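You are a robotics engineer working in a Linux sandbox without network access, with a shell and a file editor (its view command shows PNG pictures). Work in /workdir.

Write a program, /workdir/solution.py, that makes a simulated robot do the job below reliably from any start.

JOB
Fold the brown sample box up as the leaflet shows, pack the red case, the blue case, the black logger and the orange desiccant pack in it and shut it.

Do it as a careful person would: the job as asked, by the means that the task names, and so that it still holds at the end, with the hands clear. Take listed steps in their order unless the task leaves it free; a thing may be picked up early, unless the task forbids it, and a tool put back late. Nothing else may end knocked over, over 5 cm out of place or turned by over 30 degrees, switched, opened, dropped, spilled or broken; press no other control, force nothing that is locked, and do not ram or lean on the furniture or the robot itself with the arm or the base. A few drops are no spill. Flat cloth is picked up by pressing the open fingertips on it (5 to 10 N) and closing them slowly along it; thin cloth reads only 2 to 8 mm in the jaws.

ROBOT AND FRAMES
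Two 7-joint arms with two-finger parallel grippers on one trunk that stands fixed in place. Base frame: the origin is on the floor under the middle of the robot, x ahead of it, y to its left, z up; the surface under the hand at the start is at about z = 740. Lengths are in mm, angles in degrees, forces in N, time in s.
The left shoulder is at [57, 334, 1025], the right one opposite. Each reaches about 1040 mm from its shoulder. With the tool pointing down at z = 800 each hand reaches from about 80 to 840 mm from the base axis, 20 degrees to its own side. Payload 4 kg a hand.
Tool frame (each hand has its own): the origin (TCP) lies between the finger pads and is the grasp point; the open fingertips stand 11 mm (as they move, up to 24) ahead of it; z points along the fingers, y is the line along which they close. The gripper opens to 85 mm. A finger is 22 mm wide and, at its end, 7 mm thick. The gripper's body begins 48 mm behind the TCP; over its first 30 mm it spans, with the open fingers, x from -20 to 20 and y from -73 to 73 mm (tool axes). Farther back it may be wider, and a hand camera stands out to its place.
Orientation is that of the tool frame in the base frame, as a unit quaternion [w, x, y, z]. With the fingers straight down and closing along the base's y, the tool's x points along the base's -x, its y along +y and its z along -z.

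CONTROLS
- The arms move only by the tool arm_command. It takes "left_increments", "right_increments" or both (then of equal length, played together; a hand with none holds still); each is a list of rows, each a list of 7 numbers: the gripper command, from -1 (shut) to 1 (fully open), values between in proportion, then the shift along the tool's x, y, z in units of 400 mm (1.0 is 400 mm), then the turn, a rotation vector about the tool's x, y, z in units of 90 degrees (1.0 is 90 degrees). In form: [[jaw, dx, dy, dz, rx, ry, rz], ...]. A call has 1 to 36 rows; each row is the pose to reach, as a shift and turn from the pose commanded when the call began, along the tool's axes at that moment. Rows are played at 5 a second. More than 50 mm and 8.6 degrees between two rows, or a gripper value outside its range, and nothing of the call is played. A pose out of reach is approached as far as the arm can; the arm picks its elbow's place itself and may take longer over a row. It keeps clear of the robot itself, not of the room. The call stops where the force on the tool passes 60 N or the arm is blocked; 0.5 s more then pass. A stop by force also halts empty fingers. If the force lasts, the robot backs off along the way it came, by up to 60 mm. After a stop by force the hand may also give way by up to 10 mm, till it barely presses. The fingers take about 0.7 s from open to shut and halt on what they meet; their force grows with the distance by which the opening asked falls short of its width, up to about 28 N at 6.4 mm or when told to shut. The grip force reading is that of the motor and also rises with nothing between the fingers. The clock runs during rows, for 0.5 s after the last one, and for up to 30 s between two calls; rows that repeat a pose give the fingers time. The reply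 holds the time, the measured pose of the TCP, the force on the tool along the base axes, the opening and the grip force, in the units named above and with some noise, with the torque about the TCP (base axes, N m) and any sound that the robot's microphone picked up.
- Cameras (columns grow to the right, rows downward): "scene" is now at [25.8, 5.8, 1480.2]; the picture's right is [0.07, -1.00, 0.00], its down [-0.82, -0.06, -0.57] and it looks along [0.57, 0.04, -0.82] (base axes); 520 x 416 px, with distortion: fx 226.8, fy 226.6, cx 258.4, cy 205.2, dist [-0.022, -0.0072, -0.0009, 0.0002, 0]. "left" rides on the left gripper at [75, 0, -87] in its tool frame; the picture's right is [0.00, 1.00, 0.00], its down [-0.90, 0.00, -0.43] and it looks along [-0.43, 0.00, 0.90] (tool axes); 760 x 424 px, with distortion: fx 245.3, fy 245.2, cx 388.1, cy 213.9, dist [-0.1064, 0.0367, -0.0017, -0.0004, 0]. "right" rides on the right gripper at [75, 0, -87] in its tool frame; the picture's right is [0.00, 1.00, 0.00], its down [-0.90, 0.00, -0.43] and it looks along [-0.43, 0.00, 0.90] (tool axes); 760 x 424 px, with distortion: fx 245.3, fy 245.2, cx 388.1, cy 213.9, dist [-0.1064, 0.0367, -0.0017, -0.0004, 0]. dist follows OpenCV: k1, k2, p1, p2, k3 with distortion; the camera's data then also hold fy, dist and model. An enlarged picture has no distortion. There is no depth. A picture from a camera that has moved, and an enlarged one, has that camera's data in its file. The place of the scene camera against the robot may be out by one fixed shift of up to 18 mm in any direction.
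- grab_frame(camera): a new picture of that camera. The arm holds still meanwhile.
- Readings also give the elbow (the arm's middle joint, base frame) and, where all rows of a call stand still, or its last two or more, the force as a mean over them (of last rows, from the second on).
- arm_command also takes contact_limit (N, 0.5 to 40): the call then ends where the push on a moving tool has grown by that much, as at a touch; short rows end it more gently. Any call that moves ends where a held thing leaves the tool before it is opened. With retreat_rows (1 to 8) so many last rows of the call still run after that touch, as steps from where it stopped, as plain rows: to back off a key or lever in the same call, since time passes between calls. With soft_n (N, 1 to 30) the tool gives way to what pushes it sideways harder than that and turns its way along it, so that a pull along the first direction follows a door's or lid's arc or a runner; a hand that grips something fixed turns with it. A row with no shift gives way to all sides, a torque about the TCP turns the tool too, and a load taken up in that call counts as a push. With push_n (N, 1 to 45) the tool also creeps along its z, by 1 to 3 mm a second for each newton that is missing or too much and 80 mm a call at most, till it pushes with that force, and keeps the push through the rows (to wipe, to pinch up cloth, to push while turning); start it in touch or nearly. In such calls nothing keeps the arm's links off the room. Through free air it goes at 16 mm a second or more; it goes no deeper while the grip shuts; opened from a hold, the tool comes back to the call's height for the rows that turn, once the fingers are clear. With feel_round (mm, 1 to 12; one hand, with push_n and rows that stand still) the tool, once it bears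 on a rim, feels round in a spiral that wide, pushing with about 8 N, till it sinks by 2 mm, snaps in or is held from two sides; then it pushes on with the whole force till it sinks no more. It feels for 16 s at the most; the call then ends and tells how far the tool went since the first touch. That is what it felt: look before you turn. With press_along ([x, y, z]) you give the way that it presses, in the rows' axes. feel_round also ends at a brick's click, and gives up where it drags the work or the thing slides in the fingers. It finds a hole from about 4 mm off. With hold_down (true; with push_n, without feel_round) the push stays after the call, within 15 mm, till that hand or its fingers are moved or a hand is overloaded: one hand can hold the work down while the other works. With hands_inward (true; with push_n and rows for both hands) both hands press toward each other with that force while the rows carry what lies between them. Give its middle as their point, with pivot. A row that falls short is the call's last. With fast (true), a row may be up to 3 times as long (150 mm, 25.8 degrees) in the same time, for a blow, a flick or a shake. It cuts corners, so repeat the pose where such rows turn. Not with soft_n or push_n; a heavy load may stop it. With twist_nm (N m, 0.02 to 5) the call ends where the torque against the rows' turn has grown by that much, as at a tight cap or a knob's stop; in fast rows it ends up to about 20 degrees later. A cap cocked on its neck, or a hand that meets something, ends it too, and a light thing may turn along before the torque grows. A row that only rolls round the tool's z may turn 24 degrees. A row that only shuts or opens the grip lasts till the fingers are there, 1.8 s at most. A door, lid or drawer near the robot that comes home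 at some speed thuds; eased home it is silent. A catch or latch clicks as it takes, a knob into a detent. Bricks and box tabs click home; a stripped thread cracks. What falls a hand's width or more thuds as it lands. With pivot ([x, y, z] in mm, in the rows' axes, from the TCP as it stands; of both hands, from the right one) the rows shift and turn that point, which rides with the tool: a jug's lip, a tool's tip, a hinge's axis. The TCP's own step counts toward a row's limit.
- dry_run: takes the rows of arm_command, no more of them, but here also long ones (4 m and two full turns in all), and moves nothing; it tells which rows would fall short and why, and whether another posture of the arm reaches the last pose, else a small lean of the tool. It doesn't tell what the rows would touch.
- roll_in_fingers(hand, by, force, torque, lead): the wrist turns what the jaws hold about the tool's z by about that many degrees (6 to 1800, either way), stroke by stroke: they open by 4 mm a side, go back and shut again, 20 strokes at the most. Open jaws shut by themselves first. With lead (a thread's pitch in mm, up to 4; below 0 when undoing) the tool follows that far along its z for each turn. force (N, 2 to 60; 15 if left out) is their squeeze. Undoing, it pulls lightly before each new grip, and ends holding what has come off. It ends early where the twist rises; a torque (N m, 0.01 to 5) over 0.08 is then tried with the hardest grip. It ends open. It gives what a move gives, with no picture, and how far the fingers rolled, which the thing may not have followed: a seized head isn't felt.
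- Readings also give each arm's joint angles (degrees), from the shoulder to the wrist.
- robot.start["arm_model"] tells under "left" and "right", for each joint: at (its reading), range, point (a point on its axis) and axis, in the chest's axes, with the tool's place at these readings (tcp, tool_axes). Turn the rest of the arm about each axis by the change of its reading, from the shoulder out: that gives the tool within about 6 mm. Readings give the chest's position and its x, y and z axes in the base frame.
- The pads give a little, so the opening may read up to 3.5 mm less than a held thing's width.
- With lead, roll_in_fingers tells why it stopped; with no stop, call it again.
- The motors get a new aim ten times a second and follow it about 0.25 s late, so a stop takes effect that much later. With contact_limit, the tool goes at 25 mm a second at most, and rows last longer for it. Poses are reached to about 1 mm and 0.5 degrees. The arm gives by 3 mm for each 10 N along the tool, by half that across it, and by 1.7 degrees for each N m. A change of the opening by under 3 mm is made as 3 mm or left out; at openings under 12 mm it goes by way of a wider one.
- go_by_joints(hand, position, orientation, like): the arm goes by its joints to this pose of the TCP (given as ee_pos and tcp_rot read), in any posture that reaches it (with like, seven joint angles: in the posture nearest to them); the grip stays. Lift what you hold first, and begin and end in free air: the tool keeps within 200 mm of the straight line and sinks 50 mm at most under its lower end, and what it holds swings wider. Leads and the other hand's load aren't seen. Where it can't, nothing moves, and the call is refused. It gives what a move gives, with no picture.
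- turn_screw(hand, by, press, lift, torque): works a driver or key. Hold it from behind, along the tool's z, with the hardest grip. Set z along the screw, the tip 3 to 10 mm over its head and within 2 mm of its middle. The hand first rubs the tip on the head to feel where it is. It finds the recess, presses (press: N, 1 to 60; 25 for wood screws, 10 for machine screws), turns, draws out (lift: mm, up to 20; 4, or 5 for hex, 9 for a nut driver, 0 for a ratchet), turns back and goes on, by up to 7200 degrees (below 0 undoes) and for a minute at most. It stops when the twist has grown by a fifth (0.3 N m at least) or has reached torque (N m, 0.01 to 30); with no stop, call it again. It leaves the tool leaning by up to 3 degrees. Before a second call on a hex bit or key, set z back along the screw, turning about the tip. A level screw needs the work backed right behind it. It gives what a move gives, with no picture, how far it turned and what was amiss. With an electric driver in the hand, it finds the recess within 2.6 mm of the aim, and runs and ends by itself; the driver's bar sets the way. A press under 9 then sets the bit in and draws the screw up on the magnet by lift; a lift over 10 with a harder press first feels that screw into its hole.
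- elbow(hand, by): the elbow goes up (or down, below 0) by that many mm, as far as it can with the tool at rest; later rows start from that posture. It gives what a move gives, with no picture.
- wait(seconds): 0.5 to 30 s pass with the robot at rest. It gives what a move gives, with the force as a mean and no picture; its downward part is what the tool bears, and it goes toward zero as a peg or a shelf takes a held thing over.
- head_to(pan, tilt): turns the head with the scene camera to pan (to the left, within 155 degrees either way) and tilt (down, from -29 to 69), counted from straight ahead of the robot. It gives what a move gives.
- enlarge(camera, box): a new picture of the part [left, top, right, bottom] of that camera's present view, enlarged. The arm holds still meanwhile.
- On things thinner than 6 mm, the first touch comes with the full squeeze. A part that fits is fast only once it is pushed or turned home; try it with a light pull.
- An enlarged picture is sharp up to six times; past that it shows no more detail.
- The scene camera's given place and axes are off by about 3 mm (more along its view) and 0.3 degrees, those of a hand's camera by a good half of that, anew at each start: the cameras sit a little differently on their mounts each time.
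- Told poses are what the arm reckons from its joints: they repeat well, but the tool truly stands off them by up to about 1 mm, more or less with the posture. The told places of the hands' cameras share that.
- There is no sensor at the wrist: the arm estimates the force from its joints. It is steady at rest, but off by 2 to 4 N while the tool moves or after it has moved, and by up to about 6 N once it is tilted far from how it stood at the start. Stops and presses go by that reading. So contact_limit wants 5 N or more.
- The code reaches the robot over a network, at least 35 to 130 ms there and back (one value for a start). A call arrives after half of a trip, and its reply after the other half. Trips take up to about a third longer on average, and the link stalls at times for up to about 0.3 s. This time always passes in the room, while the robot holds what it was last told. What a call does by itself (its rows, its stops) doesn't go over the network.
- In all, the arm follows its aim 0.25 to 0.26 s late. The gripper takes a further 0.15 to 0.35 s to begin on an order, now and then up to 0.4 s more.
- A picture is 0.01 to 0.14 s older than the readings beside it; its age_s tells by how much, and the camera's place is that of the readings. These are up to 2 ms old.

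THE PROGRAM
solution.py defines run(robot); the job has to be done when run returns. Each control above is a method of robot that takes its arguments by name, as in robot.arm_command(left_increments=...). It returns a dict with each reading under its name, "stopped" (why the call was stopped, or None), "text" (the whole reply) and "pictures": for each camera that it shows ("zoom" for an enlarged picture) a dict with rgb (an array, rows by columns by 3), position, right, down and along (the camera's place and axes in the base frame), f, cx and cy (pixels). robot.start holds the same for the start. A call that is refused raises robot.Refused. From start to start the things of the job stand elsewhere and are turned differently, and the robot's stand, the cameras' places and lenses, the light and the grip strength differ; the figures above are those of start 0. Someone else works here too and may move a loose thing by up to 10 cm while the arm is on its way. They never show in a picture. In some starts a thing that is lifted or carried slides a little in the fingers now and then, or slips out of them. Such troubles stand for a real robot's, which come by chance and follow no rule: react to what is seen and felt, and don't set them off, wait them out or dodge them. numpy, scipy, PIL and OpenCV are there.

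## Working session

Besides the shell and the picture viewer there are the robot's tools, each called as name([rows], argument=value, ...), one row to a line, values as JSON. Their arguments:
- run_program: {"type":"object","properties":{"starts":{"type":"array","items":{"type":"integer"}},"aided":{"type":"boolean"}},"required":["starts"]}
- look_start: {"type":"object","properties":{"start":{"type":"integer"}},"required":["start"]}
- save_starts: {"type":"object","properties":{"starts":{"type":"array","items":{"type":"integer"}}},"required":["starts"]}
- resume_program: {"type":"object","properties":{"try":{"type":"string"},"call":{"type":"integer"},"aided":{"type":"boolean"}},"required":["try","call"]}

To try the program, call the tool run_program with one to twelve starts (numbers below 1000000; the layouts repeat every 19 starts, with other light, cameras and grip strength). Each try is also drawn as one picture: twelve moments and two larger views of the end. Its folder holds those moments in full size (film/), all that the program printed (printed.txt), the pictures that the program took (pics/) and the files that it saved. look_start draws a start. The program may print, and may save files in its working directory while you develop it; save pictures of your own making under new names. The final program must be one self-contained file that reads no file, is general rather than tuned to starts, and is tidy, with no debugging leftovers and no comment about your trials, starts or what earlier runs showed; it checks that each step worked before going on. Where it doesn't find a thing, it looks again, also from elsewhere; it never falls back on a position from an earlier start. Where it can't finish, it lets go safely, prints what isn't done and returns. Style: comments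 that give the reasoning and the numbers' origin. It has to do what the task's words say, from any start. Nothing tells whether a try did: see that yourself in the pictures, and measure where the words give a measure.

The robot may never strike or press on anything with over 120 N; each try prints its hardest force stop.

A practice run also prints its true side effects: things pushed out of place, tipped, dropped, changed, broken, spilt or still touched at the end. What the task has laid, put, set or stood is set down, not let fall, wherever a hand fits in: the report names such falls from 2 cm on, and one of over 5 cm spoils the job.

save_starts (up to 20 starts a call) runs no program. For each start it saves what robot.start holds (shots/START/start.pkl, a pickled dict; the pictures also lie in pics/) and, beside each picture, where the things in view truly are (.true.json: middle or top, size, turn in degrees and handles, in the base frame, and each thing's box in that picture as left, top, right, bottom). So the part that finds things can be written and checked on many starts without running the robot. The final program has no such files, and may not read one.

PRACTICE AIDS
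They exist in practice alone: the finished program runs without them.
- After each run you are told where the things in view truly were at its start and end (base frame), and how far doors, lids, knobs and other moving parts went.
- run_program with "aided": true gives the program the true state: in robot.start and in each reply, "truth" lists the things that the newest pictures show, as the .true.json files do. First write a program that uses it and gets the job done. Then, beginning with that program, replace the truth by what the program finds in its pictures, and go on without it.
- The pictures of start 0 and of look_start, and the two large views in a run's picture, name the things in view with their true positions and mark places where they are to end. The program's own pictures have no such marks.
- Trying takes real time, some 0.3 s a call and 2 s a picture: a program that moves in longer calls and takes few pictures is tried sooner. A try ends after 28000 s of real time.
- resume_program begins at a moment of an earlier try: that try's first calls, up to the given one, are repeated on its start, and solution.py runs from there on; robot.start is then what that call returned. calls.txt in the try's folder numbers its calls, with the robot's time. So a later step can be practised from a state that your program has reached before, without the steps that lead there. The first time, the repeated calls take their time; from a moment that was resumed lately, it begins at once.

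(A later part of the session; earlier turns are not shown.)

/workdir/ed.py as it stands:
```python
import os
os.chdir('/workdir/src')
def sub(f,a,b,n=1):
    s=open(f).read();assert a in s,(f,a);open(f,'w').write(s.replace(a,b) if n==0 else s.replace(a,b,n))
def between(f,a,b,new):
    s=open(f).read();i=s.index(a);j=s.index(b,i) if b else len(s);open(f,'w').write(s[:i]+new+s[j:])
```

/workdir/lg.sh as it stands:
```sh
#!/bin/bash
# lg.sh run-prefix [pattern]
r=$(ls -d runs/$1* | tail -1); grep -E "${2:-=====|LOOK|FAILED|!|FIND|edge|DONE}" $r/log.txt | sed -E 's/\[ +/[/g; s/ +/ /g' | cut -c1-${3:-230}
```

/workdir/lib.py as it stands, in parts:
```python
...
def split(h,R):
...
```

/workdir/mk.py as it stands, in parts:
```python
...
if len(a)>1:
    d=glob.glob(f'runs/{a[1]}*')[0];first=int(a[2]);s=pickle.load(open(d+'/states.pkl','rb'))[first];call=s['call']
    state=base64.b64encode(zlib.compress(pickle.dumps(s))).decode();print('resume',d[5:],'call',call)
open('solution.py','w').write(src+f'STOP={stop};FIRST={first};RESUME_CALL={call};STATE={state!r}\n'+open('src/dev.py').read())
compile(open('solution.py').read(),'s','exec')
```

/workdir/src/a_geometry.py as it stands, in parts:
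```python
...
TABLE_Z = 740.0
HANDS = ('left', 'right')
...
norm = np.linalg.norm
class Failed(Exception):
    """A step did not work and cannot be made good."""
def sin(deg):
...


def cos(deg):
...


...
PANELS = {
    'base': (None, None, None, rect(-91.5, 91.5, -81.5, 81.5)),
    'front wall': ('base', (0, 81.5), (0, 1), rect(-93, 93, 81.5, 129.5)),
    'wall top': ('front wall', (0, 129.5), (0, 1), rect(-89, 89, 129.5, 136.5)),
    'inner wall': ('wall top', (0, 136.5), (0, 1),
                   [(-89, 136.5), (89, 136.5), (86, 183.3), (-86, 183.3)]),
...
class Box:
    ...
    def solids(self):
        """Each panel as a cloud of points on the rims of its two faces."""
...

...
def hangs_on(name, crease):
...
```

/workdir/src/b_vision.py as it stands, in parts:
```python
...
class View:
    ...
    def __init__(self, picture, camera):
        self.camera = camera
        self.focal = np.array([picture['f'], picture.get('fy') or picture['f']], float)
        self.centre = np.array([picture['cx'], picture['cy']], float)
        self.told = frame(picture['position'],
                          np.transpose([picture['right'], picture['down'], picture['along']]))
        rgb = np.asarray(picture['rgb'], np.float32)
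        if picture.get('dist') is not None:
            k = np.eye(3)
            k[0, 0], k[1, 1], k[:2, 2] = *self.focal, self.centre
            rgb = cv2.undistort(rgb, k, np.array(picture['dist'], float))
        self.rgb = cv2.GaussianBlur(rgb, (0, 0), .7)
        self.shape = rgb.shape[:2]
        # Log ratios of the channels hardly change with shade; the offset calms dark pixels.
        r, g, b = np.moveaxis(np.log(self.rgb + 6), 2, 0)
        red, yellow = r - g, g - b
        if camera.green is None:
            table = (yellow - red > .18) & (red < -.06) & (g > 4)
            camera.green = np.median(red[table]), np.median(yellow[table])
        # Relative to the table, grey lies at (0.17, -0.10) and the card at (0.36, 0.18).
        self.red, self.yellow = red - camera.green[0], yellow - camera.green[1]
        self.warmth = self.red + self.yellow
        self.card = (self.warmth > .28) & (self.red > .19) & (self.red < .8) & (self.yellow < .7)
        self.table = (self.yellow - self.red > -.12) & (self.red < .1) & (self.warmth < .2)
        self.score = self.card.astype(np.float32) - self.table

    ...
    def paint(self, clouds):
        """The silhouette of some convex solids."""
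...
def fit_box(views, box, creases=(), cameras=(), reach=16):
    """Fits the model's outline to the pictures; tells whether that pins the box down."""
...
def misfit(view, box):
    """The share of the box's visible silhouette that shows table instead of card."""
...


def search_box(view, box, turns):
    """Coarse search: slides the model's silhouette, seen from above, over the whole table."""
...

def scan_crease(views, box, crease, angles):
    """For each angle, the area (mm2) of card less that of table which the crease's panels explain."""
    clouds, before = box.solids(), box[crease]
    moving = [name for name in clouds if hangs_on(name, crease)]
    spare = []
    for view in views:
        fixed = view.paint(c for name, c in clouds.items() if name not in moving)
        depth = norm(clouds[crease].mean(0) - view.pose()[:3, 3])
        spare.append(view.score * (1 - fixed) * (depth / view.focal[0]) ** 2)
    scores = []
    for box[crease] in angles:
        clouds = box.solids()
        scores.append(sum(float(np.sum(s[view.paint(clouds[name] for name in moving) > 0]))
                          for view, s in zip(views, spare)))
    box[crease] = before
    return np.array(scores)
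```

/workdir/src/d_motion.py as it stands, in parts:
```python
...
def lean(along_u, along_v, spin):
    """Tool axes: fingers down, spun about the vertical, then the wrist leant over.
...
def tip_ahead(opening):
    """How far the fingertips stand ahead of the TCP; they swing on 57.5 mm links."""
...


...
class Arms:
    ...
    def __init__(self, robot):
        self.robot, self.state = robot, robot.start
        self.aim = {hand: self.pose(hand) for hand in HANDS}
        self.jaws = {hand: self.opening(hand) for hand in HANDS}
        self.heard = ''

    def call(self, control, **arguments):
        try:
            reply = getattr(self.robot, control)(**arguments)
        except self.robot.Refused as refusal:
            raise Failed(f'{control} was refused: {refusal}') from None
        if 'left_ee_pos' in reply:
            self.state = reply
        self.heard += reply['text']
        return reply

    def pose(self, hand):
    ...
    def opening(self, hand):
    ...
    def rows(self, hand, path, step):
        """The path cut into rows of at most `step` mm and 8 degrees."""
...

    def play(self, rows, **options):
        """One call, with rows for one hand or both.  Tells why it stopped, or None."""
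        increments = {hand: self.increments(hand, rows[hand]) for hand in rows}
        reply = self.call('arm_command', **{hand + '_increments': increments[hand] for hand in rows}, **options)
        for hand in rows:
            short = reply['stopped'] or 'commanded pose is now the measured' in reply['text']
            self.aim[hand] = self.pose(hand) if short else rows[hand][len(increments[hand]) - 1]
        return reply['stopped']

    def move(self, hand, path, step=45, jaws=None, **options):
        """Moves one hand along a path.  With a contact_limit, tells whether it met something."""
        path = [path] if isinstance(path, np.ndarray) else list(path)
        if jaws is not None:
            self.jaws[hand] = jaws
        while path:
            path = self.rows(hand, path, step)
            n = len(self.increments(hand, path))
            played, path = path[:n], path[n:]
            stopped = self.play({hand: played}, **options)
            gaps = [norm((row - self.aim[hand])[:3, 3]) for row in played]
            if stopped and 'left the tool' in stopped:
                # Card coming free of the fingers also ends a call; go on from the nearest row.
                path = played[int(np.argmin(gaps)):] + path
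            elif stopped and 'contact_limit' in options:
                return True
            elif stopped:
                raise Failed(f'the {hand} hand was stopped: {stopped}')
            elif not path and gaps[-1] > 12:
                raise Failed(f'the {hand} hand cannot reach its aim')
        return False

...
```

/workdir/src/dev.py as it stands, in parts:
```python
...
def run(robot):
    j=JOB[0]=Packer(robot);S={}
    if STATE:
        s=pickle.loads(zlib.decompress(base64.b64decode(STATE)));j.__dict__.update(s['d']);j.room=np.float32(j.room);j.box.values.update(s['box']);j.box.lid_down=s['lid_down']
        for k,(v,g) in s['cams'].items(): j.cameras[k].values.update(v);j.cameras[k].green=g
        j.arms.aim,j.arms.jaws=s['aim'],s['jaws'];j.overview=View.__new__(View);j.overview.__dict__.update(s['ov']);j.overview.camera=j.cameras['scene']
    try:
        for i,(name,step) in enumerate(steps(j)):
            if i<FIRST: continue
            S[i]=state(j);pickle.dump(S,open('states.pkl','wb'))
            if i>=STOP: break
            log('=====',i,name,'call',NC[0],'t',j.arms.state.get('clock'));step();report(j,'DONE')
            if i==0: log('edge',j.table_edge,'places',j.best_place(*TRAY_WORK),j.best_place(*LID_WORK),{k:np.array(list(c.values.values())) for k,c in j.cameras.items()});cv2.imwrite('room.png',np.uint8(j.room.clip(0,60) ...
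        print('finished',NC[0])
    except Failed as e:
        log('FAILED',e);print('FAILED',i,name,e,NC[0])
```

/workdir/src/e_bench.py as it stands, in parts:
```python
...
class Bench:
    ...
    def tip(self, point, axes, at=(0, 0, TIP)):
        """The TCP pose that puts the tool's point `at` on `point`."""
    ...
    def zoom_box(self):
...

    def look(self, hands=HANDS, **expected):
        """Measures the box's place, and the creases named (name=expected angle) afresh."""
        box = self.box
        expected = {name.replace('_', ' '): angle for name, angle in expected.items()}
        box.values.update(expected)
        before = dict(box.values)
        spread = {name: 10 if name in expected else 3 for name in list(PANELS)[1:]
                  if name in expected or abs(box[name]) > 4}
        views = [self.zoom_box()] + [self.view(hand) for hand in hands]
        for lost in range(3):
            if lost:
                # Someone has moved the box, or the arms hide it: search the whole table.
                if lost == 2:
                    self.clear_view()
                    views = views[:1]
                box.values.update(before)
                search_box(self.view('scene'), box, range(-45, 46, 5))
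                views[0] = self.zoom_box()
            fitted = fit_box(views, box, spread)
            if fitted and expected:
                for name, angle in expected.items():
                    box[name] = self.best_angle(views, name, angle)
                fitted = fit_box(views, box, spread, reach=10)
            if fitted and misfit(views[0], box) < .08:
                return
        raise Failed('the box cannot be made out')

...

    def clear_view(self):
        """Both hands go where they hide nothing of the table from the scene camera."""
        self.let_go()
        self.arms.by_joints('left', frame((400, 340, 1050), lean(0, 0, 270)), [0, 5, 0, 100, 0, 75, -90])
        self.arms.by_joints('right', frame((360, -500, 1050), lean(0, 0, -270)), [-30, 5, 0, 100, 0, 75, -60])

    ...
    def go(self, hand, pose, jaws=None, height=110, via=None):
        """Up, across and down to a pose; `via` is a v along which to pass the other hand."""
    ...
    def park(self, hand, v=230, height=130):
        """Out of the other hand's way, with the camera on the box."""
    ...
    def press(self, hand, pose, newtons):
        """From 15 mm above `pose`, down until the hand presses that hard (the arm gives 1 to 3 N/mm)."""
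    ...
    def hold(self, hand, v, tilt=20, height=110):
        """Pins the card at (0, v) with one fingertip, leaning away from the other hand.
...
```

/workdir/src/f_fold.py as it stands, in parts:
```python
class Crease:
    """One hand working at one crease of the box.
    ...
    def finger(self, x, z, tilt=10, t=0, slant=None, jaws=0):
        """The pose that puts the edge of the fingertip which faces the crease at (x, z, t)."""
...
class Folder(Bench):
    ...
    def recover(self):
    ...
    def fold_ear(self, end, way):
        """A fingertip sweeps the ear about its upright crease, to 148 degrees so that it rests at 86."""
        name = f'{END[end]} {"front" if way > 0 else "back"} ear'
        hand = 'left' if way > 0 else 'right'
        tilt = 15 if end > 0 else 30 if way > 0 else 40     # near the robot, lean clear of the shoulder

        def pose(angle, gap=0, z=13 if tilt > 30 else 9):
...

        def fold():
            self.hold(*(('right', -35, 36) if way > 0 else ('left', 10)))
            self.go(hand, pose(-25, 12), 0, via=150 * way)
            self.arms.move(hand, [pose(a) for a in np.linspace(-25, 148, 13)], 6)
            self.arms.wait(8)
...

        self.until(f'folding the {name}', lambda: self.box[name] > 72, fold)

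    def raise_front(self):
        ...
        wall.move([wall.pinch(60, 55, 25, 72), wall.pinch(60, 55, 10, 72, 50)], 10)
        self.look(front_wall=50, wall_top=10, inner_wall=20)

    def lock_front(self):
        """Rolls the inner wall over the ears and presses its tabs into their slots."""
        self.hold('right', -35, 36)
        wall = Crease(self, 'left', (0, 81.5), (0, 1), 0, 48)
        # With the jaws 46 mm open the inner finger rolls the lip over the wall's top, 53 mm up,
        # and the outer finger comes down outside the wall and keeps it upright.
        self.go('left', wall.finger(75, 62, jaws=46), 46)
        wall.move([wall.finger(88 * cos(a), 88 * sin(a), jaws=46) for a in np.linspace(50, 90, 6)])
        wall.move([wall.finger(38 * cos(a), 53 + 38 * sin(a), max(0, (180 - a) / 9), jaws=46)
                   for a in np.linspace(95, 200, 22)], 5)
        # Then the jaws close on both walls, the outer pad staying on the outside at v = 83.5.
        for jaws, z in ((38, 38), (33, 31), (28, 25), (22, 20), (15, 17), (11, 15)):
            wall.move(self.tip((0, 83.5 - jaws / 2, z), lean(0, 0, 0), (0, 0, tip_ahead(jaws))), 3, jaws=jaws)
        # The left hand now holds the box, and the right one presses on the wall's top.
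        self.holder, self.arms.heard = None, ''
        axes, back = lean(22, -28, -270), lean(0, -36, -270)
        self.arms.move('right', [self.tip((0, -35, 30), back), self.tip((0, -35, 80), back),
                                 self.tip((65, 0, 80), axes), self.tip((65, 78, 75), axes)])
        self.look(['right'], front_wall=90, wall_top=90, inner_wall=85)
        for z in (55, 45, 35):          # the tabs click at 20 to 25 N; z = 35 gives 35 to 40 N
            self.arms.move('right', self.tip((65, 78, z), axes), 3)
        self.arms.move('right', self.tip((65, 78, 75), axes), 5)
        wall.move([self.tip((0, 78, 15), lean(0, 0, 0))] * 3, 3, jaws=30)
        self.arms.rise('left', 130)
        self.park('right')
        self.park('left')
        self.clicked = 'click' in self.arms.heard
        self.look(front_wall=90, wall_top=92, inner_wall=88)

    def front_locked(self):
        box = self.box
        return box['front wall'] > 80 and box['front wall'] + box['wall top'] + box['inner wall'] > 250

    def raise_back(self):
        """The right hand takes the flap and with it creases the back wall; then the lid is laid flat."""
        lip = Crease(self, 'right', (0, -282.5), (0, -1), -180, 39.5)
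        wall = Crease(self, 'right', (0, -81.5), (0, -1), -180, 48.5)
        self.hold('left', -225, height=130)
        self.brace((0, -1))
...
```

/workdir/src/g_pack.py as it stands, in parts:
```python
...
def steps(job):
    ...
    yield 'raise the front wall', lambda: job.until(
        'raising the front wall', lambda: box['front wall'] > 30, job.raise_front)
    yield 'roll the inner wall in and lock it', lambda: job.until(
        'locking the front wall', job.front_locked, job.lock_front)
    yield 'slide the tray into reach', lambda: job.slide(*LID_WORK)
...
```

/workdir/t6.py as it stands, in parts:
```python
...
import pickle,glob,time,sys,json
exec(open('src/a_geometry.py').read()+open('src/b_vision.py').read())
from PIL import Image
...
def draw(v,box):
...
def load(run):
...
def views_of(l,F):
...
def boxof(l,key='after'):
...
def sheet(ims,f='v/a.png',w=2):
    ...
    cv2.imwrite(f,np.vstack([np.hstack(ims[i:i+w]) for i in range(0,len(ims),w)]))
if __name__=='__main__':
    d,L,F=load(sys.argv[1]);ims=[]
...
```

View /workdir/v/a.png

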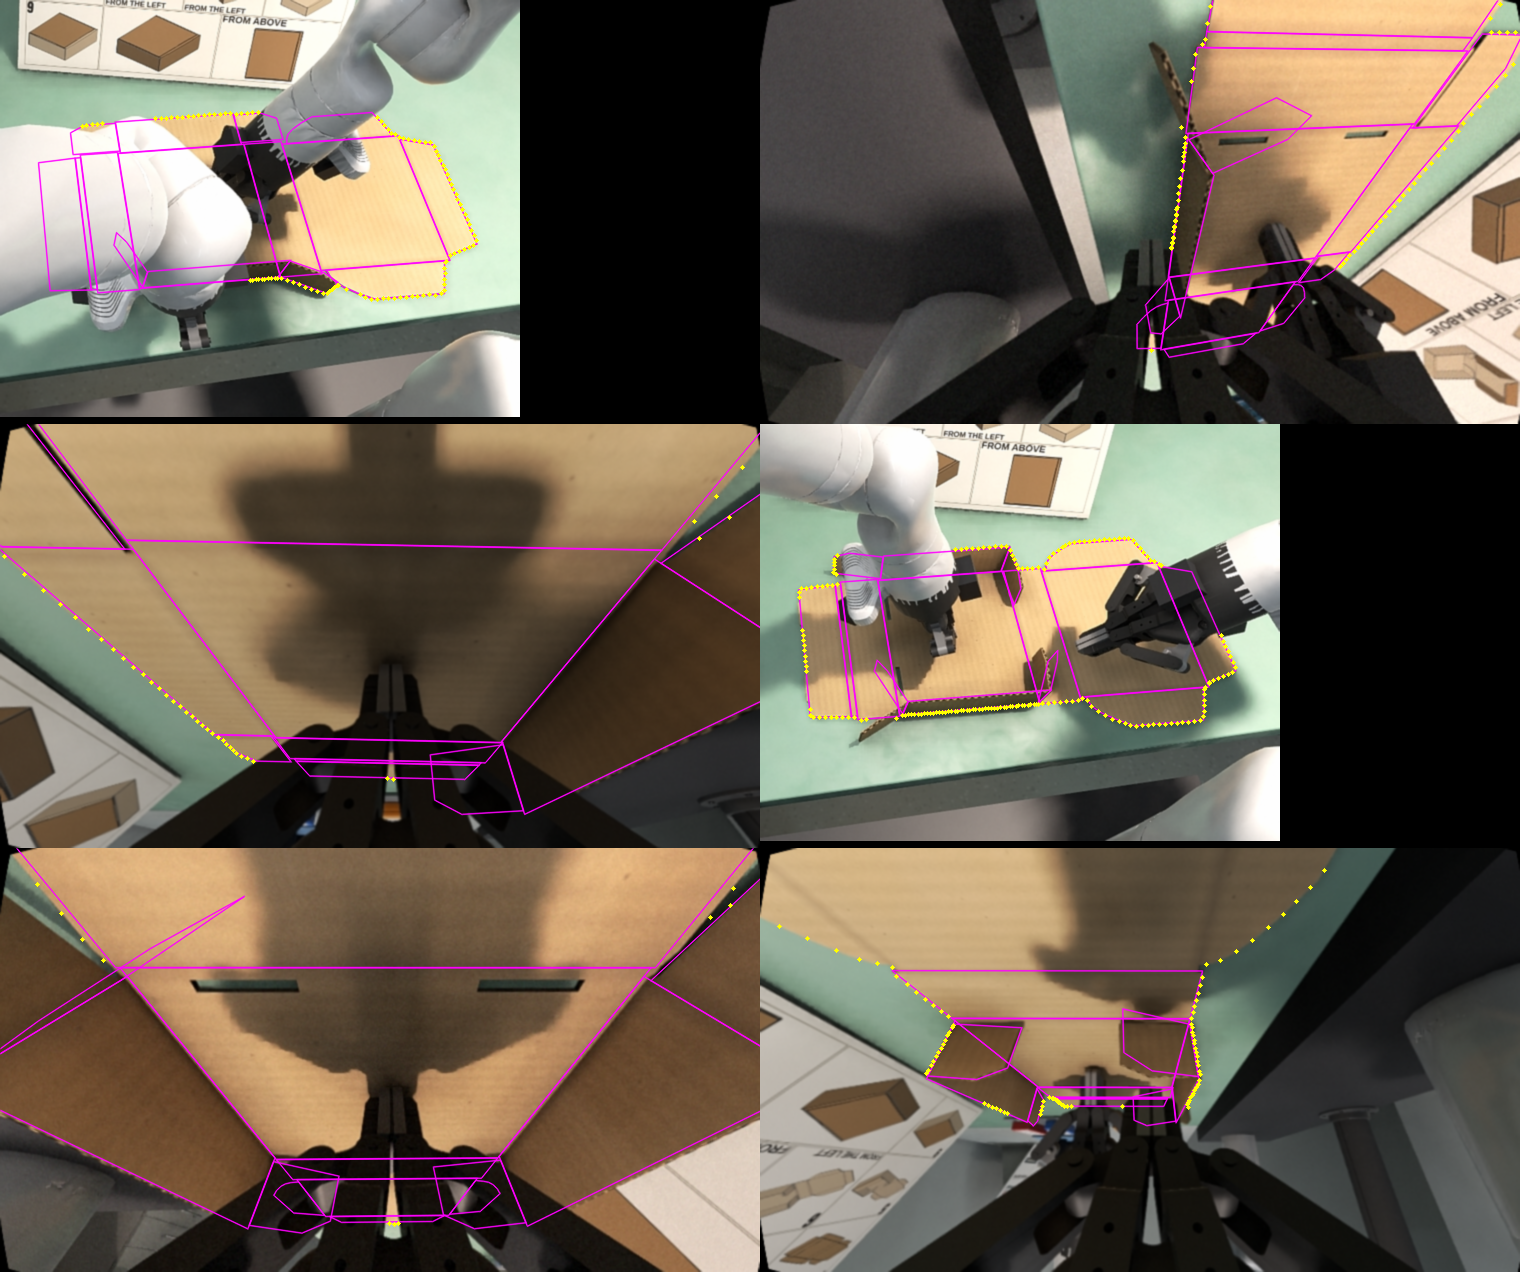

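```bash
cd /workdir && python3 - <<'E'
from ed import *
between('b_vision.py','def scan_crease',None,'''def scan_crease(views, box, crease, expected):
    """The angle at which a crease's panels cover the most card and the least table.

    Pixels within 1.5 mm of the rest of the box, or of the table's border, do not count: there the
    model's small errors would outweigh the evidence.  Between equals the expected angle wins.
    """
    clouds = box.solids()
    moving = [name for name in clouds if hangs_on(name, crease)]
    evidence = []
    for view in views:
        mm = norm(clouds[crease].mean(0) - view.pose()[:3, 3]) / view.focal[0]
        rim = np.ones((2 * round(max(1, 1.5 / mm)) + 1,) * 2)
        fixed = cv2.dilate(view.paint(c for name, c in clouds.items() if name not in moving), rim)
        evidence.append((np.float32(view.card) - cv2.erode(np.uint8(view.table), rim)) * (1 - fixed) * mm ** 2)
    scores = {}
    for angle in range(-32 if 'ear' in crease else 0, 125, 4):
        box[crease] = angle
        clouds = box.solids()
        scores[angle] = sum(e[view.paint(clouds[name] for name in moving) > 0].sum()
                            for view, e in zip(views, evidence)) - 2 * abs(angle - expected)
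    box[crease] = max(scores, key=scores.get)


def read_box(views, box, expected):
    """Fits the box's place, and the creases that were `expected` to change; tells whether it fits."""
    box.values.update(expected)
    spread = {name: 8 if name in expected else 3 for name in list(PANELS)[1:]
              if name in expected or abs(box[name]) > 4}
    fitted = fit_box(views, box, spread)
    if fitted and expected:
        for name, angle in expected.items():
            scan_crease(views, box, name, angle)
        fitted = fit_box(views, box, spread, reach=10)
    return fitted and misfit(views[0], box) < .08


''')
between('e_bench.py','    def look(self','    def clear_view','''    def look(self, hands=HANDS, **expected):
        """Measures the box's place, and the creases named (name=expected angle) afresh."""
        box = self.box
        expected = {name.replace('_', ' '): angle for name, angle in expected.items()}
        box.values.update(expected)
        before = dict(box.values)
        views = [self.zoom_box()] + [self.view(hand) for hand in hands]
        for lost in range(3):
            if lost:
                # Someone has moved the box, or the arms hide it: search the whole table.
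                if lost == 2:
                    self.clear_view()
                    views = views[:1]
                box.values.update(before)
                search_box(self.view('scene'), box, range(-45, 46, 5))
                views[0] = self.zoom_box()
            if read_box(views, box, expected):
                return
        raise Failed('the box cannot be made out')

''')
between('d_motion.py','    def play(','    def move(','''    def play(self, rows, **options):
        """One call, with rows for one hand or both.  Tells why it stopped, or None."""
        increments = {hand: self.increments(hand, rows[hand]) for hand in rows}
        reply = self.call('arm_command', **{hand + '_increments': increments[hand] for hand in rows}, **options)
        for hand in rows:
            self.aim[hand] = rows[hand][len(increments[hand]) - 1]
        if reply['stopped'] or 'commanded pose is now the measured' in reply['text']:
            # This takes the push off a hand that stood still, too: it is given back at once.
            idle = {hand: [self.aim[hand]] * 2 for hand in HANDS
                    if hand not in rows and norm((self.aim[hand] - self.pose(hand))[:3, 3]) > 3}
            self.aim = {hand: self.pose(hand) for hand in HANDS}
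            if idle and 'passed its limit' not in str(reply['stopped']):
                self.play(idle)
        return reply['stopped']

''')
E
cat > t7.py <<'E'
# re-evaluates looks with expected creases: t7.py run [alt]
exec(open('t6.py').read().split('if __name__')[0])
ab=lambda k:''.join(w[0] for w in k.split()) if ' ' in k else k
for run in sys.argv[1].split(','):
  d,L,F=load(run)
  for l in L:
    if not l['expected']: continue
    ex={k.replace('_',' '):v for k,v in l['expected'].items()};V=views_of(l,F)[:3];o=f"{run} {l['call']}"
    alts=[ex]
    if len(sys.argv)>2: alts.append({k:(24 if v<5 and 'ear' not in k else 86 if v<0 else 0 if v<30 or 'ear' in k else 24) for k,v in ex.items()})
    for e in alts:
        b=boxof(l,'before')
        for k,t in l['truth'].items():
            if k in PANELS and k not in ex and abs(b[k]-t['now'])>15: b[k]=t['now']
        ok=read_box(V,b,e);o+=f" | {'' if ok else 'NO'} "+' '.join(f"{ab(k)}({e[k]})={b[k]:.0f}/{l['truth'].get(k,{}).get('now',np.nan):.0f}" for k in e)
    print(o)
E
python3 t7.py 038,039 alt; grep -h "commanded pose is now" runs/03[6-9]*/log.txt | sed -E 's/^ +! [0-9]+ //; s/[0-9]+/N/g' | sort | uniq -c
```

```text
038 81 |  ns(0)=0/0 |  ns(0)=0/0
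038 94 |  ns(0)=0/0 |  ns(0)=0/0
038 107 |  ns(0)=0/0 |  ns(0)=0/0
038 120 |  ns(0)=1/0 |  ns(0)=1/0
039 82 |  ns(24)=21/19 |  ns(0)=21/19
039 91 |  ns(87)=90/88 nfe(-15)=64/-27 nbe(-15)=-27/-27 |  ns(0)=78/88 nfe(86)=76/-27 nbe(86)=-23/-27
039 115 |  fs(24)=26/24 |  fs(0)=26/24
039 124 |  fs(87)=88/87 ffe(-15)=-14/-13 fbe(-15)=-14/-13 |  fs(24)=88/87 ffe(86)=56/-13 fbe(86)=40/-13
039 132 |  fbe(86)=87/86 |  fbe(0)=87/86
039 140 |  nbe(86)=60/83 |  nbe(0)=40/83
039 148 |  nbe(86)=67/83 |  nbe(0)=40/83
039 156 |  nbe(86)=71/83 |  nbe(0)=44/83
039 173 |  ffe(86)=84/88 |  ffe(0)=79/88
039 181 |  nfe(86)=84/85 |  nfe(0)=76/85
039 196 |  iw(24)=29/29 |  iw(0)=29/29
039 207 |  fw(50)=35/50 wt(10)=13/-0 iw(20)=25/10 |  fw(24)=48/50 wt(0)=8/-0 iw(0)=3/10
039 220 |  fw(90)=90/90 wt(90)=88/53 iw(85)=84/121 |  fw(24)=96/90 wt(24)=24/53 iw(24)=24/121
039 233 |  fw(90)=51/52 wt(92)=33/28 iw(88)=72/73 |  fw(24)=51/52 wt(24)=70/28 iw(24)=29/73
039 255 |  fw(90)=59/60 wt(90)=36/43 iw(85)=85/79 |  fw(24)=59/60 wt(24)=18/43 iw(24)=102/79
039 269 |  fw(90)=51/52 wt(92)=32/29 iw(88)=71/73 |  fw(24)=51/52 wt(24)=71/29 iw(24)=29/73
      1 ['stopped in row N (left hand): the force on the tool passed its limit at N N (the readings are from after the stop); the commanded pose is now the measured one']
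      3 ['stopped in row N (left hand): the held thing left the tool; the commanded pose is now the measured one']
      2 ['stopped in row N (right hand): the held thing left the tool; the commanded pose is now the measured one']
```

```bash
cd /workdir && cat > t8.py <<'E'
exec(open('t6.py').read().split('if __name__')[0])
d,L,F=load(sys.argv[1]);l=[l for l in L if l['call']==int(sys.argv[2])][0];crease=sys.argv[3];V=views_of(l,F);b=boxof(l)
for k,t in l['truth'].items():
    if k in PANELS and abs(b[k]-t['now'])>7: b[k]=t['now']
clouds=b.solids();moving=[n for n in clouds if hangs_on(n,crease)];ims=[]
A=list(range(-32,125,8));print(np.array(A))
for view in V:
    mm = norm(clouds[crease].mean(0) - view.pose()[:3, 3]) / view.focal[0]
    rim = np.ones((2 * round(max(1, 1.5 / mm)) + 1,) * 2)
    fixed = cv2.dilate(view.paint(c for name, c in clouds.items() if name not in moving), rim)
    e=(np.float32(view.card) - cv2.erode(np.uint8(view.table), rim)) * (1 - fixed)
    t=b[crease];s=[]
    for a in A:
        b[crease]=a;c=b.solids();s.append(e[view.paint(c[n] for n in moving)>0].sum()*mm*mm)
    b[crease]=t;print(np.int32(s));im=draw(view,b);im[e>0]=(0,0,255);im[e<0]=(0,120,0);ims.append(im)
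sheet(ims)
E
python3 t8.py 039 91 'near front ear'; cp v/a.png v/b.png; python3 t8.py 039 140 'near back ear'; python3 -c "
import cv2,numpy as np
a,b=cv2.imread('v/b.png'),cv2.imread('v/a.png');cv2.imwrite('v/a.png',np.vstack([np.hstack([a[:424,760:],b[:424,:760]]),np.hstack([b[:424,760:],b[424:,:760]])]))"
```

```text
[-32 -24 -16  -8   0   8  16  24  32  40  48  56  64  72  80  88  96 104 112 120]
[0 0 0 0 0 0 0 0 0 0 0 0 0 0 0 0 0 0 0 0]
[ 131  130 -213 -128   -3    0    0    0    0    0    0    0    0    0    0    0    0    0    0    0]
[   0    0  267  501  768  957  989 1004 1174 1359 1502 1594 1639 1628 1553 1435 1270 1066  836  669]
[-32 -24 -16  -8   0   8  16  24  32  40  48  56  64  72  80  88  96 104 112 120]
[-1014  -724  -436  -180    -4     0     0     0     0     0     0     0     0     0     0     0     0     0     0     0]
[  8   0 286 392 424 529 641 735 815 850 848 843 831 805 778 741 687 613 543 477]
[-2195 -1970 -1655 -1277  -726  -186     0     0     0     0     0     0     0     0     0     0     0     0     0     0]
```

View /workdir/v/a.png

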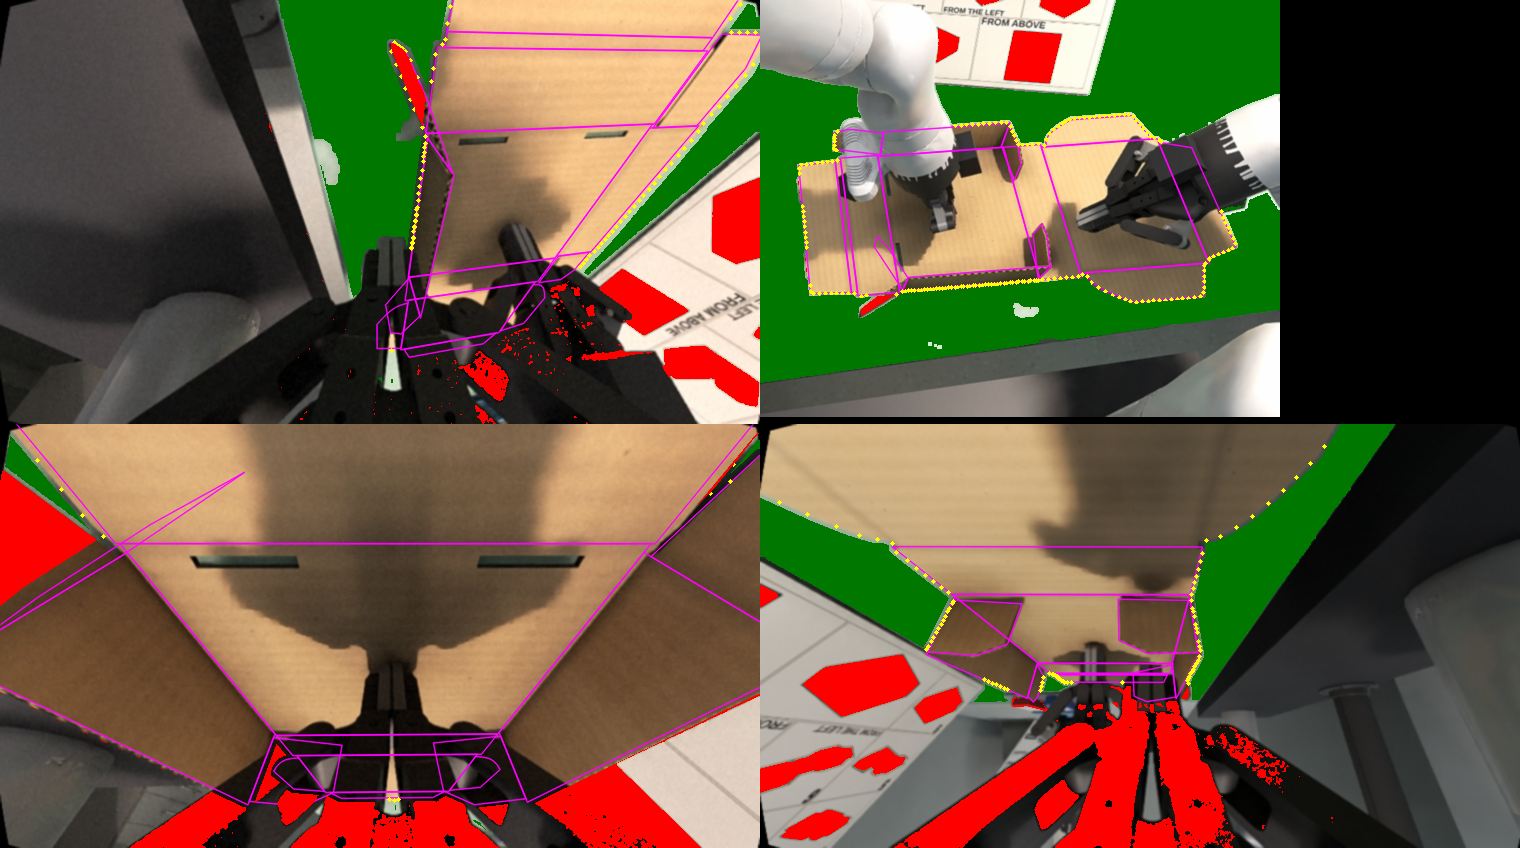

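```bash
cd /workdir && python3 - <<'E'
from ed import *
sub('b_vision.py','''        self.score = self''','''        if self.told[2, 3] < TABLE_Z + 600:
            # A hand camera's own fingers fill a wedge at the bottom, brown with the card's light.
            y, x = ((np.indices(self.shape).T - self.centre[::-1]) / self.focal[::-1]).T
            self.card &= (y < .05) | (np.abs(x) > .2 + 1.5 * y)
        self.score = self''')
sub('b_vision.py',"& (self.yellow < .7)\n","& (self.yellow < .7) & (r > 3.6)\n")
E
python3 t7.py 039 alt; python3 t8.py 039 91 'near front ear'
```

```text
039 82 |  ns(24)=21/19 |  ns(0)=21/19
039 91 |  ns(87)=89/88 nfe(-15)=-28/-27 nbe(-15)=-26/-27 |  ns(0)=78/88 nfe(86)=84/-27 nbe(86)=-23/-27
039 115 |  fs(24)=26/24 |  fs(0)=26/24
039 124 |  fs(87)=88/87 ffe(-15)=-14/-13 fbe(-15)=-14/-13 |  fs(24)=88/87 ffe(86)=56/-13 fbe(86)=-14/-13
039 132 |  fbe(86)=88/86 |  fbe(0)=88/86
039 140 |  nbe(86)=84/83 |  nbe(0)=12/83
039 148 |  nbe(86)=83/83 |  nbe(0)=15/83
039 156 |  nbe(86)=84/83 |  nbe(0)=15/83
039 173 |  ffe(86)=84/88 |  ffe(0)=76/88
039 181 |  nfe(86)=84/85 |  nfe(0)=15/85
039 196 |  iw(24)=29/29 |  iw(0)=29/29
039 207 |  fw(50)=35/50 wt(10)=9/-0 iw(20)=29/10 |  fw(24)=48/50 wt(0)=4/-0 iw(0)=7/10
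039 220 |  fw(90)=90/90 wt(90)=88/53 iw(85)=84/121 |  fw(24)=96/90 wt(24)=24/53 iw(24)=24/121
039 233 |  fw(90)=51/52 wt(92)=26/28 iw(88)=79/73 |  fw(24)=50/52 wt(24)=74/28 iw(24)=24/73
039 255 |  fw(90)=59/60 wt(90)=38/43 iw(85)=85/79 |  fw(24)=93/60 wt(24)=20/43 iw(24)=24/79
039 269 |  fw(90)=51/52 wt(92)=26/29 iw(88)=79/73 |  fw(24)=51/52 wt(24)=72/29 iw(24)=27/73
[-32 -24 -16  -8   0   8  16  24  32  40  48  56  64  72  80  88  96 104 112 120]
[0 0 0 0 0 0 0 0 0 0 0 0 0 0 0 0 0 0 0 0]
[ 130  128 -213 -128   -3    0    0    0    0    0    0    0    0    0    0    0    0    0    0    0]
[0 0 0 0 0 0 0 0 0 0 0 0 0 0 0 0 0 0 0 0]
```

```bash
cd /workdir && python3 - <<'E'
from ed import *
sub('b_vision.py',"for view, e in zip(views, evidence)) - 2 * abs(angle - expected)","for view, e in zip(views, evidence)) - 8 * abs(angle - expected) ** .5")
sub('f_fold.py',"""            self.go(hand, pose(-25, 12), 0, via=150 * way)
            self.arms.move(hand, [pose(a) for a in np.linspace(-25, 148, 13)], 6)""","""            start = min(-22, self.box[name])
            self.go(hand, pose(start, 12), 0, via=150 * way)
            self.arms.move(hand, [pose(a) for a in np.linspace(start, 148, 13)], 6)""")
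sub('f_fold.py',"self.box[name] > 72, fold","self.box[name] > 60, fold")
sub('f_fold.py',"front_wall=50, wall_top=10, inner_wall=20","front_wall=50, wall_top=0, inner_wall=10")
between('f_fold.py','    def lock_front','    def raise_back','''    def lock_front(self):
        """Rolls the inner wall over the ears and presses its tabs into their slots."""
        self.hold('right', -35, 36)
        wall = Crease(self, 'left', (0, 81.5), (0, 1), 0, 48)

        def outer_pad(v, z, jaws, tilt=0):
            return self.tip((0, v, z), lean(0, tilt, 0), (0, jaws / 2, tip_ahead(jaws)))

        if self.box['wall top'] + self.box['inner wall'] < 55:
            # With the jaws 46 mm open the inner finger rolls the lip over the wall's top, 53 mm up,
            # and the outer finger comes down outside the wall and keeps it upright.
            self.go('left', wall.finger(75, 62, jaws=46), 46)
            wall.move([wall.finger(88 * cos(a), 88 * sin(a), jaws=46) for a in np.linspace(50, 90, 6)])
            wall.move([wall.finger(38 * cos(a), 53 + 38 * sin(a), max(0, (180 - a) / 9), jaws=46)
                       for a in np.linspace(95, 200, 22)], 5)
        else:
            # The lip is curled over already, so the outer finger stands the wall up.
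            self.go('left', outer_pad(135, 33, 60, 30), 60)
            wall.move([outer_pad(83.5, 36, 60, 30), outer_pad(83.5, 40, 60)], 4)
            wall.move(outer_pad(83.5, 40, 48), jaws=48)
        # Then the jaws close on both walls, the outer pad staying on the outside at v = 83.5.
        for jaws, z in ((38, 38), (33, 31), (28, 25), (22, 20), (15, 17), (11, 15)):
            wall.move(outer_pad(83.5, z, jaws), 3, jaws=jaws)
        # The left hand now holds the box, and the right one presses on the wall's top.
        self.holder = None
        axes, back = lean(22, -28, -270), lean(0, -36, -270)
        self.arms.move('right', [self.tip((0, -35, 30), back), self.tip((0, -35, 80), back),
                                 self.tip((65, 0, 80), axes), self.tip((65, 78, 75), axes)])
        self.look(['right'], front_wall=90, wall_top=52, inner_wall=120)
        self.press('right', self.tip((65, 78, 52), axes), 38)       # the tabs click at 20 to 25 N
        self.arms.move('right', self.tip((65, 78, 75), axes), 5)
        wall.move([self.tip((0, 78, 15), lean(0, 0, 0))] * 3, 3, jaws=30)
        self.arms.move('left', self.tip((0, 78, 75), lean(0, 0, 0)), 10)
        self.park('right')
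        self.park('left')
        self.look(front_wall=90, wall_top=92, inner_wall=88)

''')
sub('g_pack.py',"job.front_locked, job.lock_front","lambda: box['front wall'] > 78, job.lock_front")
sub('g_pack.py',"box['front wall'] > 30","box['front wall'] > 25")
sub('d_motion.py',"        self.heard = ''\n","");sub('d_motion.py',"        self.heard += reply['text']\n","")
sub('dev.py',"    try:\n        for i,(name,step)","""    if STATE and s['call']!=RESUME_CALL:
        j.arms.aim={h:j.arms.pose(h) for h in HANDS};j.arms.jaws={h:j.arms.opening(h) for h in HANDS};j.holder=None;j.box.values.update(OVER);j.recover()
    try:
        for i,(name,step)""")
s=open('../mk.py').read()
s=s.replace("call=s['call']\n","call=int(a[3]) if len(a)>3 else s['call']\n").replace("STATE={state!r}\\n'","STATE={state!r};OVER={a[4] if len(a)>4 else {}}\\n'")
open('../mk.py','w').write(s)
E
cd /workdir; python3 mk.py 11 039 9
```

```text
resume 039_start15 call 207
```

resume_program(try="039_start15", call=207, aided=true)

```text
start 15: the program ran to its end; ended at 513 s after 71 calls; force stops 0; side effects: none; picture: runs/040_start15/film.png
truly, at the start (base frame, mm): brown sample box middle [358.0, -205.0, 741.0], turned 172.0 degrees; red case middle [588.0, 73.0, 755.0], turned 97.0 degrees; brown sample box inside top [358.0, -206.0, 743.0], turned 172.0 degrees; blue case middle [516.0, 68.0, 755.0], turned 90.0 degrees; black logger middle [445.0, 63.0, 754.0], turned 96.0 degrees; orange desiccant pack middle [373.0, 59.0, 755.0], turned 92.0 degrees; leaflet middle [656.0, -283.0, 873.0], turned -104.0 degrees; brown sample box left side middle [473.0, -221.0, 741.0], turned to 0.0 degrees (shut 90.0, open 0.0); brown sample box left front ear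 middle [487.0, -114.0, 741.0], turned to -0.0 degrees (shut 90.0, open 0.0); goods board middle [480.0, 66.0, 743.0], turned 94.0 degrees; manifold y valve middle [532.0, 329.0, 785.0], turned 90.0 degrees; brown sample box left back ear middle [458.0, -325.0, 741.0], turned to 0.0 degrees (shut 90.0, open 0.0); brown sample box front wall middle [373.0, -100.0, 741.0], turned to -0.0 degrees (shut 90.0, open 0.0); manifold y valve middle [632.0, 329.0, 785.0], turned 90.0 degrees; brown sample box wall top middle [376.0, -73.0, 741.0], turned to -0.0 degrees (shut 90.0, open 0.0); brown sample box inner wall middle [380.0, -46.0, 741.0], turned to -0.0 degrees (shut 90.0, open 0.0)
truly, at the end (base frame, mm): brown sample box middle [346.0, -166.0, 742.0], turned 179.0 degrees; red case middle [588.0, 73.0, 755.0], turned 97.0 degrees; brown sample box inside top [346.0, -168.0, 743.0], turned 179.0 degrees; blue case middle [516.0, 68.0, 755.0], turned 90.0 degrees; black logger middle [445.0, 63.0, 754.0], turned 96.0 degrees; orange desiccant pack middle [373.0, 59.0, 755.0], turned 92.0 degrees; brown sample box lid middle [344.0, -373.0, 741.0], turned to 0.0 degrees (shut 90.0, open 0.0); brown sample box lid flap middle [342.0, -469.0, 742.0], turned to 0.5 degrees (shut 90.0, open 0.0); brown sample box wall top middle [347.0, -88.0, 789.0], turned to 93.4 degrees (shut 90.0, open 0.0); brown sample box left lid wing middle [449.0, -377.0, 742.0], turned to 0.5 degrees (shut 90.0, open 0.0); brown sample box right lid wing middle [238.0, -374.0, 742.0], turned to 0.6 degrees (shut 90.0, open 0.0); brown sample box front wall middle [347.0, -84.0, 766.0], turned to 89.4 degrees (shut 90.0, open 0.0); brown sample box back wall middle [345.0, -272.0, 742.0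], turned to -0.0 degrees (shut 90.0, open 0.0); brown sample box inner wall middle [347.0, -92.0, 765.0], turned to 85.7 degrees (shut 90.0, open 0.0); goods board middle [480.0, 66.0, 743.0], turned 94.0 degrees; brown sample box right back ear middle [280.0, -247.0, 766.0], turned to 82.6 degrees (shut 90.0, open 0.0)
truly, parts that move: brown sample box left side turns from 90 (shut) to 0 (open) degrees: 0 at the start, 0 to 146.6 on the way, 89.8 at the end; brown sample box left front ear turns from 90 (shut) to 0 (open) degrees: -0 at the start, -27.9 to 147.3 on the way, 89.6 at the end; brown sample box left back ear turns from 90 (shut) to 0 (open) degrees: 0 at the start, -27.9 to 145.5 on the way, 85.7 at the end; brown sample box front wall turns from 90 (shut) to 0 (open) degrees: -0 at the start, -0.2 to 90.6 on the way, 89.4 at the end; brown sample box wall top turns from 90 (shut) to 0 (open) degrees: -0 at the start, -3.2 to 94.9 on the way, 93.4 at the end; brown sample box inner wall turns from 90 (shut) to 0 (open) degrees: -0 at the start, -0 to 126.1 on the way, 85.7 at the end; brown sample box lid turns from 90 (shut) to 0 (open) degrees: 0 at the start, -0.3 to 0 on the way, 0 at the end; brown sample box lid flap turns from 90 (shut) to 0 (open) degrees: 0.2 at the start, 0.1 to 0.5 on the way, 0.5 at the end
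finished 278
```

```bash
cd /workdir && ./lg.sh 040 '=====|LOOK|FAILED|!|lock_front|press' 170 | sed -E 's/(fbe|nbe|fs|ns)=[-0-9/*]+ ?//g'
```

```text
===== 9 roll the inner wall in and lock it call 207 t 415.5
208 go:721<lock_front:1052 L[0.1 186.6 54.1] e[0.1 0.9 -0.4] F[-0.7 0.2 -1. ] w46 hF[-0. -3. 30.] | ffe=88 fw=50 iw=10 nfe=85 
209 lock_front:1053<until:956 L[0.6 111.6 80. ] e[0.6 0.9 -0.5] F[0.4 2. 0.9] w46 hF[-0. -3. 30.] | ffe=89 fw=84 iw=18 nfe=89 wt=3
210 lock_front:1054<until:956 L[1.5 75. 40.5] e[1.4 -0.7 2.8] F[1.2 0.4 5.4] w46 hF[-0. -3. 30.] | ffe=91 fw=91 iw=101 nfe=91 wt=13
211 lock_front:1063<until:956 L[0.7 64.8 38. ] e[0.7 0.4 1.2] F[0.7 1.9 4.3] w39 hF[-0. -3. 30.] | ffe=91 fw=91 iw=106 nfe=91 wt=10
212 lock_front:1063<until:956 L[0.4 67.3 31.5] e[0.4 0.3 1.2] F[0.5 0.2 4.7] w34 hF[-0. -3. 30.] | ffe=91 fw=90 iw=118 nfe=91 wt=9
213 lock_front:1063<until:956 L[0.3 69.4 30.7] e[0.3 -0.1 6. ] F[-0.5 1.7 9.9] w29 hF[-0. -3. 30.] | ffe=90 fw=90 iw=121 nfe=90 wt=13
214 lock_front:1063<until:956 L[0.5 71.5 28.6] e[0.4 -0.9 8.5] F[-1.7 2.5 14.4] w26 hF[-0. -3. 29.] | ffe=90 fw=90 iw=123 nfe=90 wt=18
215 lock_front:1063<until:956 L[0.6 73.4 26.1] e[0.6 -2.5 8.8] F[-0.3 -0.9 14.4] w22 hF[-0. -3. 30.] | ffe=90 fw=90 iw=126 nfe=90 wt=24
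216 lock_front:1063<until:956 L[0.5 75.1 23.8] e[0.4 -2.7 8.5] F[-0.2 -0.3 13.6] w18 hF[-0. -3. 29.] | ffe=90 fw=90 iw=126 nfe=90 wt=33
217 lock_front:1067<until:956 R[66.5 76.7 74.4] e[1.5 -1.2 -0.6] F[-0.3 -0.4 1.2] w0 | ffe=90 fw=90 iw=122 nfe=90 wt=49
219 LOOK lock_front:1069<until:956 0.4s at [363.1 -240.3 -3.5] ERR[0.1 -1.3 -0.5] n206 r0.39 fw=90/90 wt=53/50 iw=120/122 nfe=85/90 ffe=84/90
220 press:730<lock_front:1070 R[67.4 76.2 66.4] e[2.4 -1.8 -0.6] F[0.5 1.7 2.1] w0 | ffe=90 fw=90 iw=121 nfe=90 wt=52
 ! 221 ['stopped in row 4 (left hand): the held thing left the tool; the commanded pose is now the measured one']
222 press:734<lock_front:1070 R[65.9 78.6 53. ] e[1. 0.6 8.7] F[-1.3 -2.2 18.8] w0 | ffe=90 fw=90 iw=113 nfe=90 wt=66
 ! 223 ['heard: click, click', 'stopped in row 2 (left hand): the held thing left the tool; the commanded pose is now the measured one']
224 press:734<lock_front:1070 R[66.2 79.2 49.7] e[1.2 0.9 16.2] F[-5.2 -4.6 39.3] w0 | ffe=90 fw=90 iw=86 nfe=90 wt=95
225 lock_front:1071<until:956 R[65. 78.5 73.8] e[-0.1 0.5 -1.2] F[1.5 -0.2 -1.8] w0 | ffe=90 fw=90 iw=86 nfe=90 wt=94
226 lock_front:1072<until:956 L[-0.2 77.1 14.8] e[-0.3 -0.9 -0.2] F[-1.3 1.2 -1.5] w30 | ffe=90 fw=89 iw=86 nfe=90 wt=94
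227 lock_front:1073<until:956 L[-0.6 77.6 75.7] e[-0.6 -0.5 0.7] F[-0.4 -1. -1.3] w30 | ffe=90 fw=89 iw=86 nfe=90 wt=94
235 LOOK lock_front:1076<until:956 0.5s at [366.9 -239.8 -1.4] ERR[-0.1 -0.8 -0.4] n431 r0.52 fw=124/89* wt=92/94 iw=88/86 nfe=85 ffe=85 
===== 10 slide the tray into reach call 235 t 467.6
241 LOOK slide:815<run:1470 0.2s at [366.9 -239.6 -1.4] ERR[-0.1 -0.6 -0.4] n320 r0.44 fw=124/89* wt=92/94 iw=88/86 nfe=86/90 ffe=86/90 
242 press:730<slide:818 L[0.5 9.4 15.5] e[0.4 -0.6 0.4] F[-0.5 -1.1 0.8] w0 | ffe=90 fw=89 iw=86 nfe=90 wt=94
243 press:734<slide:818 L[0.8 8.7 6.5] e[0.7 -1.3 5.1] F[-1.3 1.2 7.9] w0 | ffe=90 fw=89 iw=86 nfe=90 wt=94
244 press:734<slide:818 L[1. 8.3 6.4] e[0.9 -1.6 7.8] F[-1.4 1.4 11.2] w0 | ffe=90 fw=89 iw=86 nfe=90 wt=94
245 press:730<slide:818 R[-0.7 -188.9 14. ] e[-0.7 1. -1. ] F[-1.6 -0.3 1.5] w0 | ffe=90 fw=89 iw=86 nfe=90 wt=94
246 press:734<slide:818 R[-0.6 -188.8 6.1] e[-0.7 1.2 4.8] F[-1.7 -0.6 14.1] w0 | ffe=90 fw=89 iw=86 nfe=90 wt=94
257 LOOK slide:833<run:1470 0.3s at [350.2 -179.7 -1.1] ERR[0.2 -0.7 -0.1] n422 r0.52 fw=125/89* wt=92/93 iw=88/86 nfe=86 ffe=86 
263 LOOK slide:815<run:1470 0.2s at [350.2 -179.4 -1.1] ERR[0.2 -0.4 -0.1] n320 r0.41 fw=125/89* wt=92/93 iw=88/86 nfe=86/90 ffe=86/90 
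264 press:730<slide:818 L[0.4 9.2 15.2] e[0.3 -0.8 0.2] F[0. -2. 0.4] w0 | ffe=90 fw=89 iw=86 nfe=90 wt=93
265 press:734<slide:818 L[0.3 8.3 6.4] e[0.2 -1.6 5. ] F[-1. 0.7 8.9] w0 | ffe=90 fw=89 iw=86 nfe=90 wt=93
266 press:730<slide:818 R[-0.5 -189.1 14.3] e[-0.6 1. -0.7] F[0.3 1. 1.1] w0 | ffe=90 fw=89 iw=86 nfe=90 wt=93
267 press:734<slide:818 R[0.1 -189.2 6.2] e[-0.1 0.9 4.9] F[-0.7 -0.5 16. ] w0 | ffe=90 fw=89 iw=86 nfe=90 wt=93
278 LOOK slide:833<run:1470 0.3s at [346.1 -167. -0.8] ERR[0.1 -1. 0.2] n426 r0.54 fw=125/89* wt=92/93 iw=88/86 nfe=86/90 ffe=86 
```

```bash
cd /workdir && python3 t8.py 040 235 'front wall'
```

```text
[-32 -24 -16  -8   0   8  16  24  32  40  48  56  64  72  80  88  96 104 112 120]
[-7421 -7698 -7800 -7753 -7728 -7537 -7186 -6663 -6007 -5240 -4357 -3377 -2291 -1134   -53    22     7     2     1     0]
[-8148 -8012 -7726 -7216 -6537 -5663 -4606 -3410 -2129  -867  -181  -152  -109   -68    -8     0     0     0     0     0]
[ -19  -27  -54  -70 -105 -148 -175 -202 -261 -413 -558 -628 -636 -526 -425 -261 -202 -175 -124  -81]
```

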